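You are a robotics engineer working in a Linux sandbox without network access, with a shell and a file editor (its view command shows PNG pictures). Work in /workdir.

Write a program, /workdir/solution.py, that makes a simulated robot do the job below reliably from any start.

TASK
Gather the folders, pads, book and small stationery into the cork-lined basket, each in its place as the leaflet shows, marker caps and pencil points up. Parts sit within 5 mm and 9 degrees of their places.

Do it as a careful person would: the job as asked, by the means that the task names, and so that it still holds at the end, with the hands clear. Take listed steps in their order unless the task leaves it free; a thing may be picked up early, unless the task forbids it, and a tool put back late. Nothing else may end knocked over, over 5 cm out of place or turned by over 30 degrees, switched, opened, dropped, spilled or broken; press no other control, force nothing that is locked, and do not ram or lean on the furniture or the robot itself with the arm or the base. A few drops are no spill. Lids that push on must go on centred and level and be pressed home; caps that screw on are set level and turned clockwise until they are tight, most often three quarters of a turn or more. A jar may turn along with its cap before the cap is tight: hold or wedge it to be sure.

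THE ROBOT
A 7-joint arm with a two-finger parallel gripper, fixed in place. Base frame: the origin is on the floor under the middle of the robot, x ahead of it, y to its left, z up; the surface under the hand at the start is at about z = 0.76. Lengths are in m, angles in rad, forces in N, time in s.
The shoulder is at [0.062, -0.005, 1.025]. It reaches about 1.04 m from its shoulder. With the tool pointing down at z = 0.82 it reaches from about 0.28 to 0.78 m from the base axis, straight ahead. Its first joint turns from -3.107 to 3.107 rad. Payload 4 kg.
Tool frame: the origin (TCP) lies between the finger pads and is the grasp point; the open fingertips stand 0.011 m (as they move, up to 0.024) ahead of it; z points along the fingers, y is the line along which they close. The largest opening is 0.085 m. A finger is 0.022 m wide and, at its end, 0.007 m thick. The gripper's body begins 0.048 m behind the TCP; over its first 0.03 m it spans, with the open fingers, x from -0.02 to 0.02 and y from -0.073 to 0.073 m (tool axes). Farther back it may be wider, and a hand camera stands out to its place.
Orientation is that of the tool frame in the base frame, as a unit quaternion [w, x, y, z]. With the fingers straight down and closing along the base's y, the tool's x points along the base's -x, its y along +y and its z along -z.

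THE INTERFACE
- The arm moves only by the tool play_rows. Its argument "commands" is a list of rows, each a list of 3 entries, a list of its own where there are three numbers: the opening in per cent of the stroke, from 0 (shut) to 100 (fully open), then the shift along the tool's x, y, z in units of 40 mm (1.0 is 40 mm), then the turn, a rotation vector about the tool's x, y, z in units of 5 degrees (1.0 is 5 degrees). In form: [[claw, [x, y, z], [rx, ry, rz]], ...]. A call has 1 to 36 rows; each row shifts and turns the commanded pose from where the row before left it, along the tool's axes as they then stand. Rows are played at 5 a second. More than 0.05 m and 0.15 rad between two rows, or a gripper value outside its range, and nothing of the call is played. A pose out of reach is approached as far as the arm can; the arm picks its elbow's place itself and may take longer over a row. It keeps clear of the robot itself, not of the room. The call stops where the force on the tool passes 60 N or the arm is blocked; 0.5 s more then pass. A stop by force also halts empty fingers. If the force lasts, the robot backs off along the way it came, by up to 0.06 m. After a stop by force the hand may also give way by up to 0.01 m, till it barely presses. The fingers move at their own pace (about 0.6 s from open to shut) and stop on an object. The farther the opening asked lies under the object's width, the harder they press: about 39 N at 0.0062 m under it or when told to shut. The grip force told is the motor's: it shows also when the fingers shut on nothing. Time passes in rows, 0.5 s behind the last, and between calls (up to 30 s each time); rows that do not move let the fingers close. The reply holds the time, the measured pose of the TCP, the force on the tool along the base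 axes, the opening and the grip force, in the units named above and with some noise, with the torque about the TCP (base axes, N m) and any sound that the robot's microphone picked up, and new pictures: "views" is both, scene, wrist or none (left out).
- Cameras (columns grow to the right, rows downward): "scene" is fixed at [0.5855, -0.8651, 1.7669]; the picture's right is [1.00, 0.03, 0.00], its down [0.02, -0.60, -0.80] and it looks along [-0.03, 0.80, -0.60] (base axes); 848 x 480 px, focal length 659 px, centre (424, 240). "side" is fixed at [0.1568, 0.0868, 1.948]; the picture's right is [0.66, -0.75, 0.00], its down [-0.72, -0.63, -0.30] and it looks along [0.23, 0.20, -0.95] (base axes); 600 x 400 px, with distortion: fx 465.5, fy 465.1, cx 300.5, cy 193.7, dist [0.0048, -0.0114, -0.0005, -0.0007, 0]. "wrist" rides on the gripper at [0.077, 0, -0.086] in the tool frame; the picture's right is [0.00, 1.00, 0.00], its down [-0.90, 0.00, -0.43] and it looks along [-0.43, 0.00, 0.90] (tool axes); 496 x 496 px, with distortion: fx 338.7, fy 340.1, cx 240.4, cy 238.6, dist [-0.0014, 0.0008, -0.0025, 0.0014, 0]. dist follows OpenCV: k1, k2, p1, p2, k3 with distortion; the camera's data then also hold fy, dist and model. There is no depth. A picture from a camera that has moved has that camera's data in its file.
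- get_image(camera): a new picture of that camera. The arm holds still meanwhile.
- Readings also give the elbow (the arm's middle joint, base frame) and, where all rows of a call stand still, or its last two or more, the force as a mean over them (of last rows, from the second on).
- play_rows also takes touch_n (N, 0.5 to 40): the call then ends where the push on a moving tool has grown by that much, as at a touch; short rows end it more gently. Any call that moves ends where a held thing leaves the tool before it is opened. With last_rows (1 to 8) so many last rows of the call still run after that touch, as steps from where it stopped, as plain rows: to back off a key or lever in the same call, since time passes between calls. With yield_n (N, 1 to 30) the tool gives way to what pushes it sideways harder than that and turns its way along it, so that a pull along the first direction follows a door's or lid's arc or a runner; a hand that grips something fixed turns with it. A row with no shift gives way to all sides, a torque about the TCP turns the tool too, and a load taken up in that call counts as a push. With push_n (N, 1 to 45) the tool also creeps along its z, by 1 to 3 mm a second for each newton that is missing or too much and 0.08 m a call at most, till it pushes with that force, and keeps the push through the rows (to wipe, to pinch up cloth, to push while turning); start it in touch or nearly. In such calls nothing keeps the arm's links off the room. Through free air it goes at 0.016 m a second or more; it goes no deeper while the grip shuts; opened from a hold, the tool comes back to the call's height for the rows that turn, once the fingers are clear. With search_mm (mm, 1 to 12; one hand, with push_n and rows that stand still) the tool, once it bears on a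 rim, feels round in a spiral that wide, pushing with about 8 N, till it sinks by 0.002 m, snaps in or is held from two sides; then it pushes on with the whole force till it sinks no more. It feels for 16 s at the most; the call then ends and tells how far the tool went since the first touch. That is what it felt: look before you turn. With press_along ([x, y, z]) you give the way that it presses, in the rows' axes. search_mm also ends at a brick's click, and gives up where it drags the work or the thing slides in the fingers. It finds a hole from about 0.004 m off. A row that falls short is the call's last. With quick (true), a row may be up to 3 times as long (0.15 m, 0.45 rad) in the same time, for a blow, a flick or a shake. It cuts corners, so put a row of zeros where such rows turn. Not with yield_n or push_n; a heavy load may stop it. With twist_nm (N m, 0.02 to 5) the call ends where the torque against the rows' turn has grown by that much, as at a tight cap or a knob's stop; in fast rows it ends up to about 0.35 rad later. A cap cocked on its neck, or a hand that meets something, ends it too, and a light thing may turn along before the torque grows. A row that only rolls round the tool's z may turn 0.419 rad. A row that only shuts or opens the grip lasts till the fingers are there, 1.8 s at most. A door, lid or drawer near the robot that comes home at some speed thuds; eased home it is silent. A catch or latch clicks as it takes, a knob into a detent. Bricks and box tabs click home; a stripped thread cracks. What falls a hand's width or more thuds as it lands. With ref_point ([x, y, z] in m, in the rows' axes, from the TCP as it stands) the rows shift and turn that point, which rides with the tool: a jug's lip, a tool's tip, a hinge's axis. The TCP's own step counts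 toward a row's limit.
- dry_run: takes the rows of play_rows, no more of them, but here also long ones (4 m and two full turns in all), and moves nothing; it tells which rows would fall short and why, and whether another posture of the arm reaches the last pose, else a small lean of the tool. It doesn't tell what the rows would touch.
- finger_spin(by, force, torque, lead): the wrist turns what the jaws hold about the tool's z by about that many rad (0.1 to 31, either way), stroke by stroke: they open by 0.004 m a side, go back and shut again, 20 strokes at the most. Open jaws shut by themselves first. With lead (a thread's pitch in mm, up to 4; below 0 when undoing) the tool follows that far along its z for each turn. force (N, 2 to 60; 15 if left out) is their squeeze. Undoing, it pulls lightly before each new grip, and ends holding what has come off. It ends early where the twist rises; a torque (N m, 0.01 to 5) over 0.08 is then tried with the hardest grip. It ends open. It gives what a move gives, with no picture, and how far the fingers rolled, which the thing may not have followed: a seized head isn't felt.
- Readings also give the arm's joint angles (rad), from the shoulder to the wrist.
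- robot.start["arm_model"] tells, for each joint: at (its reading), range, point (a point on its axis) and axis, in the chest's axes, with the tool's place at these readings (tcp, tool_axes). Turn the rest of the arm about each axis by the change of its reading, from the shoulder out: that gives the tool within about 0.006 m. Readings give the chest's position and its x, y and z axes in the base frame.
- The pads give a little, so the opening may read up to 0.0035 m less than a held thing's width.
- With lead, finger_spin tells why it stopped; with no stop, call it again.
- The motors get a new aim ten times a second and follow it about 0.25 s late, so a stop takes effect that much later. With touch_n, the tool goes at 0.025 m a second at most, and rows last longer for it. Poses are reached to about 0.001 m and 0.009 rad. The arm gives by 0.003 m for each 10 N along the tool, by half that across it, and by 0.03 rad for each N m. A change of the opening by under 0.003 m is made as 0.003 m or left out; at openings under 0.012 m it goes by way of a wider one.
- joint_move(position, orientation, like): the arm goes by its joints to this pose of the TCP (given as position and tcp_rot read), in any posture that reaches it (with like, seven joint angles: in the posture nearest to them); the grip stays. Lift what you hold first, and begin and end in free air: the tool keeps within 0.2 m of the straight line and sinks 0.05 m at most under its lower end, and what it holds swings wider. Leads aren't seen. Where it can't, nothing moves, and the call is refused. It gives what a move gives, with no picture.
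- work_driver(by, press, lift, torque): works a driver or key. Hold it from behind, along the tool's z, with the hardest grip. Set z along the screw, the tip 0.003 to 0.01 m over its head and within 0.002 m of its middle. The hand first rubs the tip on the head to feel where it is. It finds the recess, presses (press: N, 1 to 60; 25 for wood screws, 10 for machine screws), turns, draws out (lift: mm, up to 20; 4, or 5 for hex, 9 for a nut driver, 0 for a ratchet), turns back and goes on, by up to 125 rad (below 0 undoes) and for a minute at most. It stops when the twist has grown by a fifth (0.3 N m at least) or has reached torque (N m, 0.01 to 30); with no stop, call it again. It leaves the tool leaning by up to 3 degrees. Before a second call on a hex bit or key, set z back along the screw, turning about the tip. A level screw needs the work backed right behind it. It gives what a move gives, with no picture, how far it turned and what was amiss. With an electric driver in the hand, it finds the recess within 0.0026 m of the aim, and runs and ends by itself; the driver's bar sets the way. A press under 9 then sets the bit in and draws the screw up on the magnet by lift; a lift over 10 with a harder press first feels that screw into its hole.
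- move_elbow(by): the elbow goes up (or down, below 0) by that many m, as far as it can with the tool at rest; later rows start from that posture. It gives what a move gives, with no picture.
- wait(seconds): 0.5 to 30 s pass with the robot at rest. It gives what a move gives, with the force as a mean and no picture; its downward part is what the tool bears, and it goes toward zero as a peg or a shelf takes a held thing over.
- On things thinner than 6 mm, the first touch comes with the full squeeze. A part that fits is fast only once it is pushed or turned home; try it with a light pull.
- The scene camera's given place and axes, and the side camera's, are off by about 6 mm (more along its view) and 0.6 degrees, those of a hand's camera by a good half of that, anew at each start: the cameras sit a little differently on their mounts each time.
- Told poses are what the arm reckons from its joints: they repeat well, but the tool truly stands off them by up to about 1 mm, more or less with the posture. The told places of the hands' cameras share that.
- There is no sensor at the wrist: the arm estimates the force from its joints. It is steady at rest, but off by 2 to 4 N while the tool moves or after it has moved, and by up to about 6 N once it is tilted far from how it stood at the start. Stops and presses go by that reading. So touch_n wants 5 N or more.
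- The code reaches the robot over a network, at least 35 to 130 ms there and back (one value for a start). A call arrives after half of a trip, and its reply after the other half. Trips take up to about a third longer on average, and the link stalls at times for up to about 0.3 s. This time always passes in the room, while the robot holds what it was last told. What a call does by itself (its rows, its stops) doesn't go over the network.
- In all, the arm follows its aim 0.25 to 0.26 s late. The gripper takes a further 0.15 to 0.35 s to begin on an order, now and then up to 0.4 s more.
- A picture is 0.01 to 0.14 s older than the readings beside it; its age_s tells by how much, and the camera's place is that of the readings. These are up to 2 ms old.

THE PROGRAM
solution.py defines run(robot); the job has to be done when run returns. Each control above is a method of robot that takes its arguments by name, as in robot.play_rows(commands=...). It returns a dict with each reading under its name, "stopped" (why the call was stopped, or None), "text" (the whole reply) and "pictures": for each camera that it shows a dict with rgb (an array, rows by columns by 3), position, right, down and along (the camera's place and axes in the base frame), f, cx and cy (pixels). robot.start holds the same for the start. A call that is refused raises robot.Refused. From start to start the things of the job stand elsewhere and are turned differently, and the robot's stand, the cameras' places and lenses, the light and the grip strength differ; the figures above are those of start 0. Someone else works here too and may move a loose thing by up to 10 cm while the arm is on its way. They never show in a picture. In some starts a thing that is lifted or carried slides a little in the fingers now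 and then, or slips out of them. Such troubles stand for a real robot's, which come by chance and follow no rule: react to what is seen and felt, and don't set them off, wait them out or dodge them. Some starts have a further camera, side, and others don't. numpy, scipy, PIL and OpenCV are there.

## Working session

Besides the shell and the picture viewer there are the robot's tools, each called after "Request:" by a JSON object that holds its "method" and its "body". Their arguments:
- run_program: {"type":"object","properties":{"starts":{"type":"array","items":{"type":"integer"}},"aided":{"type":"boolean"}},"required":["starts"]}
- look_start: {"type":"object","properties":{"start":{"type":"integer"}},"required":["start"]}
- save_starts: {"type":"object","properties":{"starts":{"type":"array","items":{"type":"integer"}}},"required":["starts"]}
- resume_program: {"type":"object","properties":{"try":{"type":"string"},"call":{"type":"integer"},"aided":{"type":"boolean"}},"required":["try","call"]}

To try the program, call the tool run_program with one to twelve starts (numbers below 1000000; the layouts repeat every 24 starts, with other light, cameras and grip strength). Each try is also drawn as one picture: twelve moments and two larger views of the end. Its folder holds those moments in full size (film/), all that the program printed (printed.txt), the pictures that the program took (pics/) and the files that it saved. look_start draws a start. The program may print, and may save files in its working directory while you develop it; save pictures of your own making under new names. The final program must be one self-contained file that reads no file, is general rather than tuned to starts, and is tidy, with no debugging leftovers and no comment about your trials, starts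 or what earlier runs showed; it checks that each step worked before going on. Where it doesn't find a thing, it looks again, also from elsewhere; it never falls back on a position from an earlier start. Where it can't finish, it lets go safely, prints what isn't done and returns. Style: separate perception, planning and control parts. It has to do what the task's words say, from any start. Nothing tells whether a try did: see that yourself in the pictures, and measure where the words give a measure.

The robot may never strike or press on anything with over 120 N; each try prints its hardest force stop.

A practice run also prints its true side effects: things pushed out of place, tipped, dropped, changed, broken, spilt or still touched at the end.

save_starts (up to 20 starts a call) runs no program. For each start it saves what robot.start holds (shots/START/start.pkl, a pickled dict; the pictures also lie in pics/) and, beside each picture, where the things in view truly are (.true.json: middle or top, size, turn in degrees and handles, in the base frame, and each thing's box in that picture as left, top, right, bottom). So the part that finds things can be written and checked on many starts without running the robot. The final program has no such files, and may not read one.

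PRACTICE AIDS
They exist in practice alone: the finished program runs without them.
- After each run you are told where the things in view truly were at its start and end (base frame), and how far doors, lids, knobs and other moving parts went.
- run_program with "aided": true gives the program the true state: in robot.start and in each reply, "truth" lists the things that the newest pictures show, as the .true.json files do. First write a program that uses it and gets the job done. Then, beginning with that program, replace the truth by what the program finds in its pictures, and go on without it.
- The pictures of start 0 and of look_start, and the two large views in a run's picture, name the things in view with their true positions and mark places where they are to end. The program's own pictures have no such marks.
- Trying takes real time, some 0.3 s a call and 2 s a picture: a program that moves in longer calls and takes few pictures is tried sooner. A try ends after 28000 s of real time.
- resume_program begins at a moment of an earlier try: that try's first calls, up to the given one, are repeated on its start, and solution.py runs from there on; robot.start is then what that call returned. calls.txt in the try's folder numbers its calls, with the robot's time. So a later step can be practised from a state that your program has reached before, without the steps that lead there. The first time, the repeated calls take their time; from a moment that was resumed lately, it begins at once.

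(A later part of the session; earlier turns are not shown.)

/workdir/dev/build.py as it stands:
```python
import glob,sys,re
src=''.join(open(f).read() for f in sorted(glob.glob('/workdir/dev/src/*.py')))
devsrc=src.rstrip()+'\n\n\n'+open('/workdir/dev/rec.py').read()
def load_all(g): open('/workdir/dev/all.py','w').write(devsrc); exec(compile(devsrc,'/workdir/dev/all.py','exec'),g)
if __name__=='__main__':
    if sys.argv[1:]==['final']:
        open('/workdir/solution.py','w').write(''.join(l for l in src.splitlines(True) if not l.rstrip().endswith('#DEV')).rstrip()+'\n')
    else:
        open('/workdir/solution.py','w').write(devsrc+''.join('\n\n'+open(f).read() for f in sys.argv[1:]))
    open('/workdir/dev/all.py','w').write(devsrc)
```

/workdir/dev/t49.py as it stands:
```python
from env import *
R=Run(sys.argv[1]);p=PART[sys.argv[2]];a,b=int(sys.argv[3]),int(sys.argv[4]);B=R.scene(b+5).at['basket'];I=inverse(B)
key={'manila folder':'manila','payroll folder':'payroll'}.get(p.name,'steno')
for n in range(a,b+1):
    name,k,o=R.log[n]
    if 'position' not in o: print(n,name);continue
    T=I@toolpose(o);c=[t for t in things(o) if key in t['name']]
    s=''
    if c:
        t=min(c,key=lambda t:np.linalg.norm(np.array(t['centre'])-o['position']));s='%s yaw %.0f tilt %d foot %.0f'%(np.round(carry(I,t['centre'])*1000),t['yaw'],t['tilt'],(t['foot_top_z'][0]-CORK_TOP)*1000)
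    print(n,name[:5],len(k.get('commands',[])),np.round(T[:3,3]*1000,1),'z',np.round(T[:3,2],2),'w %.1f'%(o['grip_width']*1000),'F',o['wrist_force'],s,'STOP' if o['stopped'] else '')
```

Request:
{"method": "run_program", "body": {"starts": [57,50,29], "aided": true}}

```text
start 57: the program ran to its end; ended at 750 s after 325 calls; force stops 0; side effects: none; picture: runs/021_start57/film.png
truly, at the start (base frame, m): manila folder middle [0.169, 0.637, 0.878], turned 44.0 degrees; payroll folder middle [0.14, 0.667, 0.878], turned 44.0 degrees; steno pad middle [0.259, 0.659, 0.872], turned 44.0 degrees; steno pad middle [0.172, 0.518, 0.872], turned 44.0 degrees; spiral notebook middle [0.288, 0.629, 0.862], turned 44.0 degrees; spiral notebook middle [0.143, 0.549, 0.862], turned 44.0 degrees; paperback book middle [0.302, 0.585, 0.852], turned 44.0 degrees; battery pack middle [0.194, 0.481, 0.82], turned 44.0 degrees; pencil middle [0.669, 0.215, 0.779], turned -45.0 degrees; pencil middle [0.725, 0.159, 0.779], turned -45.0 degrees; flip chart marker middle [0.698, 0.186, 0.783], turned -45.0 degrees; flip chart marker middle [0.754, 0.13, 0.783], turned -45.0 degrees; flip chart marker middle [0.641, 0.243, 0.783], turned -45.0 degrees; stapler middle [0.543, 0.146, 0.774], turned 143.0 degrees; stapler middle [0.278, 0.322, 0.774], turned -67.0 degrees; wall charger middle [0.828, 0.093, 0.79], turned -179.0 degrees
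truly, at the end (base frame, m): manila folder middle [0.52, 0.474, 0.88], turned -45.0 degrees; payroll folder middle [0.5, 0.458, 0.88], turned -45.0 degrees; steno pad middle [0.425, 0.496, 0.875], turned -45.0 degrees; steno pad middle [0.539, 0.383, 0.875], turned -45.0 degrees; spiral notebook middle [0.407, 0.477, 0.865], turned -45.0 degrees; spiral notebook middle [0.519, 0.364, 0.865], turned -45.0 degrees; paperback book middle [0.372, 0.467, 0.86], turned -46.0 degrees; battery pack middle [0.45, 0.391, 0.843], turned -45.0 degrees; pencil middle [0.669, 0.215, 0.779], turned -45.0 degrees; pencil middle [0.725, 0.159, 0.779], turned -45.0 degrees; flip chart marker middle [0.698, 0.186, 0.783], turned -45.0 degrees; flip chart marker middle [0.754, 0.13, 0.783], turned -45.0 degrees; flip chart marker middle [0.641, 0.243, 0.783], turned -45.0 degrees; stapler middle [0.543, 0.146, 0.774], turned 143.0 degrees; stapler middle [0.278, 0.322, 0.774], turned -67.0 degrees; wall charger middle [0.828, 0.093, 0.79], turned -179.0 degrees
{}

start 50: the program ran to its end; ended at 664 s after 289 calls; force stops 0; side effects: none; picture: runs/021_start50/film.png
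truly, at the start (base frame, m): manila folder middle [0.164, 0.581, 0.878], turned 53.0 degrees; payroll folder middle [0.131, 0.607, 0.878], turned 53.0 degrees; steno pad middle [0.249, 0.617, 0.872], turned 53.0 degrees; steno pad middle [0.185, 0.464, 0.872], turned 53.0 degrees; spiral notebook middle [0.282, 0.591, 0.862], turned 53.0 degrees; spiral notebook middle [0.152, 0.49, 0.862], turned 53.0 degrees; paperback book middle [0.303, 0.55, 0.852], turned 53.0 degrees; battery pack middle [0.212, 0.431, 0.82], turned 53.0 degrees; pencil middle [0.672, 0.127, 0.779], turned -46.0 degrees; pencil middle [0.728, 0.07, 0.779], turned -46.0 degrees; flip chart marker middle [0.7, 0.098, 0.783], turned -46.0 degrees; flip chart marker middle [0.756, 0.041, 0.783], turned -46.0 degrees; flip chart marker middle [0.644, 0.155, 0.783], turned -46.0 degrees; stapler middle [0.396, 0.098, 0.774], turned 158.0 degrees; stapler middle [0.249, 0.249, 0.774], turned -106.0 degrees; wall charger middle [0.79, -0.027, 0.79], turned -13.0 degrees
truly, at the end (base frame, m): manila folder middle [0.516, 0.408, 0.88], turned -45.0 degrees; payroll folder middle [0.502, 0.385, 0.88], turned -45.0 degrees; steno pad middle [0.426, 0.426, 0.875], turned -45.0 degrees; steno pad middle [0.54, 0.312, 0.875], turned -45.0 degrees; spiral notebook middle [0.406, 0.405, 0.865], turned -45.0 degrees; spiral notebook middle [0.519, 0.294, 0.865], turned -45.0 degrees; paperback book middle [0.372, 0.397, 0.86], turned -45.0 degrees; battery pack middle [0.45, 0.32, 0.843], turned -45.0 degrees; pencil middle [0.672, 0.127, 0.779], turned -46.0 degrees; pencil middle [0.728, 0.07, 0.779], turned -46.0 degrees; flip chart marker middle [0.7, 0.098, 0.783], turned -46.0 degrees; flip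 chart marker middle [0.756, 0.041, 0.783], turned -46.0 degrees; flip chart marker middle [0.644, 0.155, 0.783], turned -46.0 degrees; stapler middle [0.396, 0.098, 0.774], turned 158.0 degrees; stapler middle [0.249, 0.249, 0.774], turned -106.0 degrees; wall charger middle [0.79, -0.027, 0.79], turned -13.0 degrees
{}

start 29: the program ran to its end; ended at 656 s after 304 calls; force stops 0; side effects: none; picture: runs/021_start29/film.png
truly, at the start (base frame, m): manila folder middle [0.51, 0.256, 0.878], turned -1.0 degrees; payroll folder middle [0.511, 0.298, 0.878], turned -1.0 degrees; steno pad middle [0.59, 0.209, 0.872], turned -1.0 degrees; steno pad middle [0.429, 0.17, 0.872], turned -1.0 degrees; spiral notebook middle [0.589, 0.167, 0.862], turned -1.0 degrees; spiral notebook middle [0.43, 0.212, 0.862], turned -1.0 degrees; paperback book middle [0.568, 0.126, 0.852], turned -1.0 degrees; battery pack middle [0.418, 0.128, 0.82], turned -1.0 degrees; pencil middle [0.535, -0.444, 0.779], turned -90.0 degrees; pencil middle [0.535, -0.524, 0.779], turned -90.0 degrees; flip chart marker middle [0.535, -0.485, 0.783], turned -90.0 degrees; flip chart marker middle [0.535, -0.565, 0.783], turned -90.0 degrees; flip chart marker middle [0.535, -0.405, 0.783], turned -90.0 degrees; stapler middle [0.308, -0.229, 0.774], turned -177.0 degrees; stapler middle [0.292, 0.071, 0.774], turned 80.0 degrees; wall charger middle [0.29, -0.505, 0.79], turned -43.0 degrees
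truly, at the end (base frame, m): manila folder middle [0.604, -0.132, 0.88], turned -90.0 degrees; payroll folder middle [0.578, -0.131, 0.88], turned -90.0 degrees; steno pad middle [0.551, -0.047, 0.875], turned -90.0 degrees; steno pad middle [0.554, -0.211, 0.875], turned -90.0 degrees; spiral notebook middle [0.524, -0.051, 0.865], turned -90.0 degrees; spiral notebook middle [0.525, -0.209, 0.865], turned -90.0 degrees; paperback book middle [0.492, -0.032, 0.86], turned -89.0 degrees; battery pack middle [0.493, -0.142, 0.843], turned -91.0 degrees; pencil middle [0.535, -0.444, 0.779], turned -90.0 degrees; pencil middle [0.535, -0.524, 0.779], turned -90.0 degrees; flip chart marker middle [0.535, -0.485, 0.783], turned -90.0 degrees; flip chart marker middle [0.535, -0.565, 0.783], turned -90.0 degrees; flip chart marker middle [0.535, -0.405, 0.783], turned -90.0 degrees; stapler middle [0.308, -0.229, 0.774], turned -177.0 degrees; stapler middle [0.292, 0.071, 0.774], turned 80.0 degrees; wall charger middle [0.29, -0.505, 0.79], turned -43.0 degrees
{}
```

```bash
cd /workdir; for r in 57 50 29; do echo == $r; awk '/==== manila/{f=1} f' runs/021_start$r/trace.txt | grep -v "track\|near\|basket sup\|seated\|plan\|grip\|fault\|STOP\|inspect" | sed 's/aside 0.0 0.0 0.0//; s/ t=.*//; s/stopped//; s/NOTE//; s/^ *[0-9]* //' | cut -c1-70 | paste -sd'|' ; done; cd dev; python3 t51.py | grep 021_; for r in 57 50 29; do n=$(grep "fault lift" ../runs/021_start$r/trace.txt | sed -n 2p | awk '{print $1}'); python3 t49.py 021_start$r "payroll folder" $((n+1)) $((n+5)); done
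```

```text
== 57
==== manila folder|insert  sunk -0.7 of 48.2  True|stand short 1.9| squared slide -11.2|insert  sunk 49.1 of 48.2  False|==== payroll folder|TROUBLE why it binds in the rack|==== payroll folder|rack sup 0.59 n 718 d 0.9 0.2 -0.0 r 0.0 -0.0 -0.0|payroll folder sup 0.91 n 171 d -0.0 -0.4 0.1 r -0.3 -0.0 -0.1|insert  sunk 0.2 of 44.2  True|stand short 3.1| squared slide 5.8|insert  sunk 42.9 of 44.2  False|==== blue steno pad|insert  sunk 38.6 of 39.2  False|==== yellow steno pad|insert  sunk 35.2 of 36.2  False|==== black notebook|insert  sunk 29.5 of 30.2  False|==== red notebook|insert  sunk 29.9 of 30.2  False| nudge part red notebook met True at -0.2|==== battery pack|insert aside 0.0 0.0 -0.0 sunk 27.7 of 28.2  False|==== book|insert  sunk -1.5 of 31.2  True|stand short 1.5| squared slide 6.0|insert  sunk 31.3 of 31.2  False|==== end
== 50
==== manila folder|insert  sunk 45.3 of 48.2  False| nudge part manila folder met True at -0.3|==== payroll folder|TROUBLE why it binds in the rack|==== payroll folder|rack sup 0.57 n 709 d 1.6 2.0 -0.1 r 0.0 -0.0 0.0|payroll folder sup 0.91 n 154 d 0.2 2.5 -0.2 r 0.2 -0.0 -0.1|insert  sunk -4.3 of 48.2  True|stand short 1.7| squared slide 8.0|insert  sunk 48.0 of 48.2  False|==== blue steno pad|insert  sunk 39.6 of 39.2  False|==== yellow steno pad|insert  sunk 36.5 of 36.2  False|==== black notebook|insert  sunk 29.8 of 30.2  False|==== red notebook|insert  sunk 29.8 of 30.2  False|==== battery pack|insert aside 0.0 0.0 -0.0 sunk 27.2 of 28.2  False|==== book|insert  sunk 31.3 of 31.2  False|==== end
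== 29
==== manila folder|insert  sunk -2.6 of 48.2  True|stand short 2.7| squared slide -10.2|insert  sunk 49.4 of 48.2  False|==== payroll folder|TROUBLE why it binds in the rack|==== payroll folder|rack sup 0.59 n 707 d 0.1 1.7 -0.1 r 0.0 -0.0 0.2|payroll folder sup 0.97 n 155 d -0.2 2.9 -0.3 r 0.4 -0.0 0.2|insert  sunk -2.0 of 48.2  True|stand short 2.1| squared slide 8.0|insert  sunk 50.2 of 48.2  False|==== blue steno pad|insert  sunk 39.0 of 39.2  False|==== yellow steno pad|insert  sunk -2.8 of 39.2  True|stand short 2.8| squared slide -4.0|insert  sunk 39.4 of 39.2  False|==== black notebook|insert  sunk 29.0 of 30.2  False|==== red notebook|insert  sunk 29.3 of 30.2  False|==== battery pack|insert aside 0.0 0.0 -0.0 sunk 27.6 of 28.2  False|==== book|insert  sunk -1.2 of 31.2  True|stand short 1.8| squared slide 6.5|insert  sunk 31.5 of 31.2  False|==== end
/021_start29 60 manila folder -10.2 true [ -8.5  -0.4 114.5] 0  49.4 of 48.2 stopped False
/021_start29 118 payroll folder 8.0 true [  8.6  -0.1 113.5] 0  50.2 of 48.2 stopped False
/021_start29 179 yellow steno pad -4.0 true [ -4.4  -1.1 108.5] 0  39.4 of 39.2 stopped False
/021_start29 295 book 6.5 true [ 6.7 -0.4 89.5] 0  31.5 of 31.2 stopped False
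/021_start50 124 payroll folder 8.0 true [ 10.5  -0.8 113.5] 0  48.0 of 48.2 stopped False
/021_start57 57 manila folder -11.2 true [ -9.7  -0.8 113.5] 0  49.1 of 48.2 stopped False
/021_start57 121 payroll folder 5.8 true [  8.   -0.2 114.5] 0  42.9 of 44.2 stopped False
/021_start57 308 book 6.0 true [ 7.1 -0.7 89.5] 0  31.3 of 31.2 stopped False
83 play_ 4 [-408.6  -31.6  173.1] z [ 0.06  0.34 -0.94] w 6.1 F [1.3, -5.5, 3.6] [-403.  -28.   62.] yaw 44 tilt 3 foot -51 
84 play_ 16 [-408.3  -31.6  173.2] z [ 0.06  0.34 -0.94] w 6.1 F [0.5, -4.5, 2.8] [-403.  -28.   62.] yaw 44 tilt 2 foot -51 STOP
85 play_ 3 [-409.9  -31.3  173.1] z [ 0.06  0.34 -0.94] w 6.1 F [1.5, -7.8, 2.0] [-404.  -28.   62.] yaw 44 tilt 3 foot -51 
86 play_ 2 [-408.4  -31.3  173.1] z [ 0.05  0.34 -0.94] w 20.2 F [0.6, -2.8, 1.1] [-403.  -28.   62.] yaw 44 tilt 2 foot -51 
87 play_ 14 [-411.3  -58.   244.3] z [ 0.04  0.34 -0.94] w 20.2 F [1.9, -1.2, -1.5] [-403.  -28.   62.] yaw 44 tilt 2 foot -51 
85 play_ 4 [-421.7  -32.3  174.5] z [ 0.03  0.18 -0.98] w 6.0 F [1.5, -4.4, 1.5] [-417.  -28.   61.] yaw 53 tilt 3 foot -51 
86 play_ 16 [-423.   -32.2  174.7] z [ 0.02  0.18 -0.98] w 6.0 F [-0.6, -1.2, 0.4] [-418.  -28.   62.] yaw 53 tilt 2 foot -51 STOP
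87 play_ 2 [-423.6  -32.   174.4] z [ 0.03  0.18 -0.98] w 6.0 F [0.7, -4.3, 0.4] [-420.  -28.   62.] yaw 53 tilt 2 foot -51 
88 play_ 2 [-424.8  -31.6  173.6] z [ 0.03  0.18 -0.98] w 20.0 F [-0.7, -0.8, 0.4] [-416.  -27.   62.] yaw 53 tilt 1 foot -51 
89 play_ 14 [-421.9  -44.2  247.6] z [ 0.01  0.18 -0.98] w 20.0 F [-0.7, 0.7, 0.3] [-418.  -28.   62.] yaw 53 tilt 2 foot -51 
79 play_ 4 [-434.7   11.5  174.2] z [ 0.06 -0.   -1.  ] w 5.9 F [-0.5, -5.2, 0.0] [-429.   11.   61.] yaw -1 tilt 3 foot -51 
80 play_ 16 [-435.5   11.2  174.1] z [ 0.05 -0.   -1.  ] w 5.9 F [0.8, -2.1, 0.1] [-430.   11.   62.] yaw -1 tilt 2 foot -51 STOP
81 play_ 2 [-436.    11.4  174.1] z [ 0.05 -0.   -1.  ] w 5.9 F [-1.3, -3.6, 0.2] [-431.   11.   62.] yaw -1 tilt 2 foot -51 
82 play_ 2 [-436.8   12.   174.1] z [ 0.06  0.   -1.  ] w 20.0 F [1.3, -1.9, 0.0] [-430.   11.   62.] yaw -1 tilt 2 foot -51 
83 play_ 14 [-436.1   12.   248.6] z [ 0.04  0.   -1.  ] w 20.0 F [1.6, -1.7, -1.0] [-430.   11.   62.] yaw -1 tilt 2 foot -51 
```

```bash
cd /workdir/dev; cat t42.py | head -20; python3 t42.py 012 015 017 018 | cut -c1-170
```

```text
from env import *
for d in sorted(sum([glob.glob(f'/workdir/runs/{a}*') for a in ('011','012','015','017')],[])):
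    if not os.path.exists(d+'/snap.pkl') or 'left the tool' not in open(d+'/trace.txt').read(): continue
    R=Run(d.split('/')[-1]);T=open(d+'/trace.txt').read().splitlines()
    for n,(c,k,o) in enumerate(R.log):
        if 'left the tool' in (o.get('stopped') or ''):
            g=max(int(l.split()[0]) for l in T if ' grip width' in l and int(l.split()[0])<n);o0=R.log[g][2];p=R.part(n+0)
            nxt=[l.split(None,1)[1][:60] for l in T if int(l.split()[0])>=n and ('TROUBLE' in l or '====' in l)][1:7]
            k=next((i for i,l in enumerate(nxt) if '====' in l and p.name not in l),len(nxt))
            dd=np.array(o['position'])-o0['position']
            print(d[-11:],n,p.name,c,'dt %.1f'%(o['time']-o0['time']),'up %.0f across %.0f'%(dd[2]*1000,np.hypot(*dd[:2])*1000),[l[12:] for l in nxt[:k] if 'TROUBLE' in l])
/011_start5 128 black notebook play_rows dt 1.8 up 34 across 0 []
012_start24 374 red marker joint_move dt 7.6 up 233 across 76 []
012_start31 160 red notebook play_rows dt 1.9 up 41 across 1 []
012_start31 239 book play_rows dt 1.8 up 35 across 1 []
012_start32 307 right pencil joint_move dt 17.1 up 283 across 97 ['the fingers did not get hold of it', 'there is no way to take it', 'there is no way to take it']
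015_start49 480 pink cube play_rows dt 3.6 up 94 across 1 []
015_start52 559 pink cube joint_move dt 7.8 up 184 across 136 []
015_start53 632 staple box play_rows dt 3.7 up 122 across 30 []
015_start57 384 blue marker play_rows dt 4.3 up 168 across 39 []
017_start53 121 black notebook joint_move dt 9.4 up 241 across 368 ['the arm fell short of its path', 'it was not found']
017_start53 1234 pink cube joint_move dt 7.9 up 184 across 134 ['it does not go into its pocket', 'it does not go into its pocket', 'it does not go into its pocket']
017_start72 116 black notebook play_rows dt 2.2 up 45 across 0 []
017_start72 531 pink cube play_rows dt 5.3 up 220 across 52 []
017_start83 199 book play_rows dt 2.1 up 44 across 1 []
```

```bash
cd /workdir && python3 dev/build.py && wc -l solution.py dev/src/*.py && ls runs | tail -20
```

```text
  2415 solution.py
   180 dev/src/a_geometry.py
   153 dev/src/b_robot.py
   166 dev/src/c1_shapes.py
   167 dev/src/c2_things.py
    73 dev/src/d1_views.py
   155 dev/src/d2_fits.py
   285 dev/src/d3_scene.py
   450 dev/src/e_planning.py
   203 dev/src/f_control.py
   179 dev/src/g_scout.py
   229 dev/src/h_handler.py
   136 dev/src/i_job.py
  4791 total
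018_start100
018_start104
018_start105
018_start107
018_start77
018_start78
018_start79
018_start82
018_start96
018_start97
018_start98
018_start99
019_start32
019_start33
020_start32
020_start50
020_start57
021_start29
021_start50
021_start57
```

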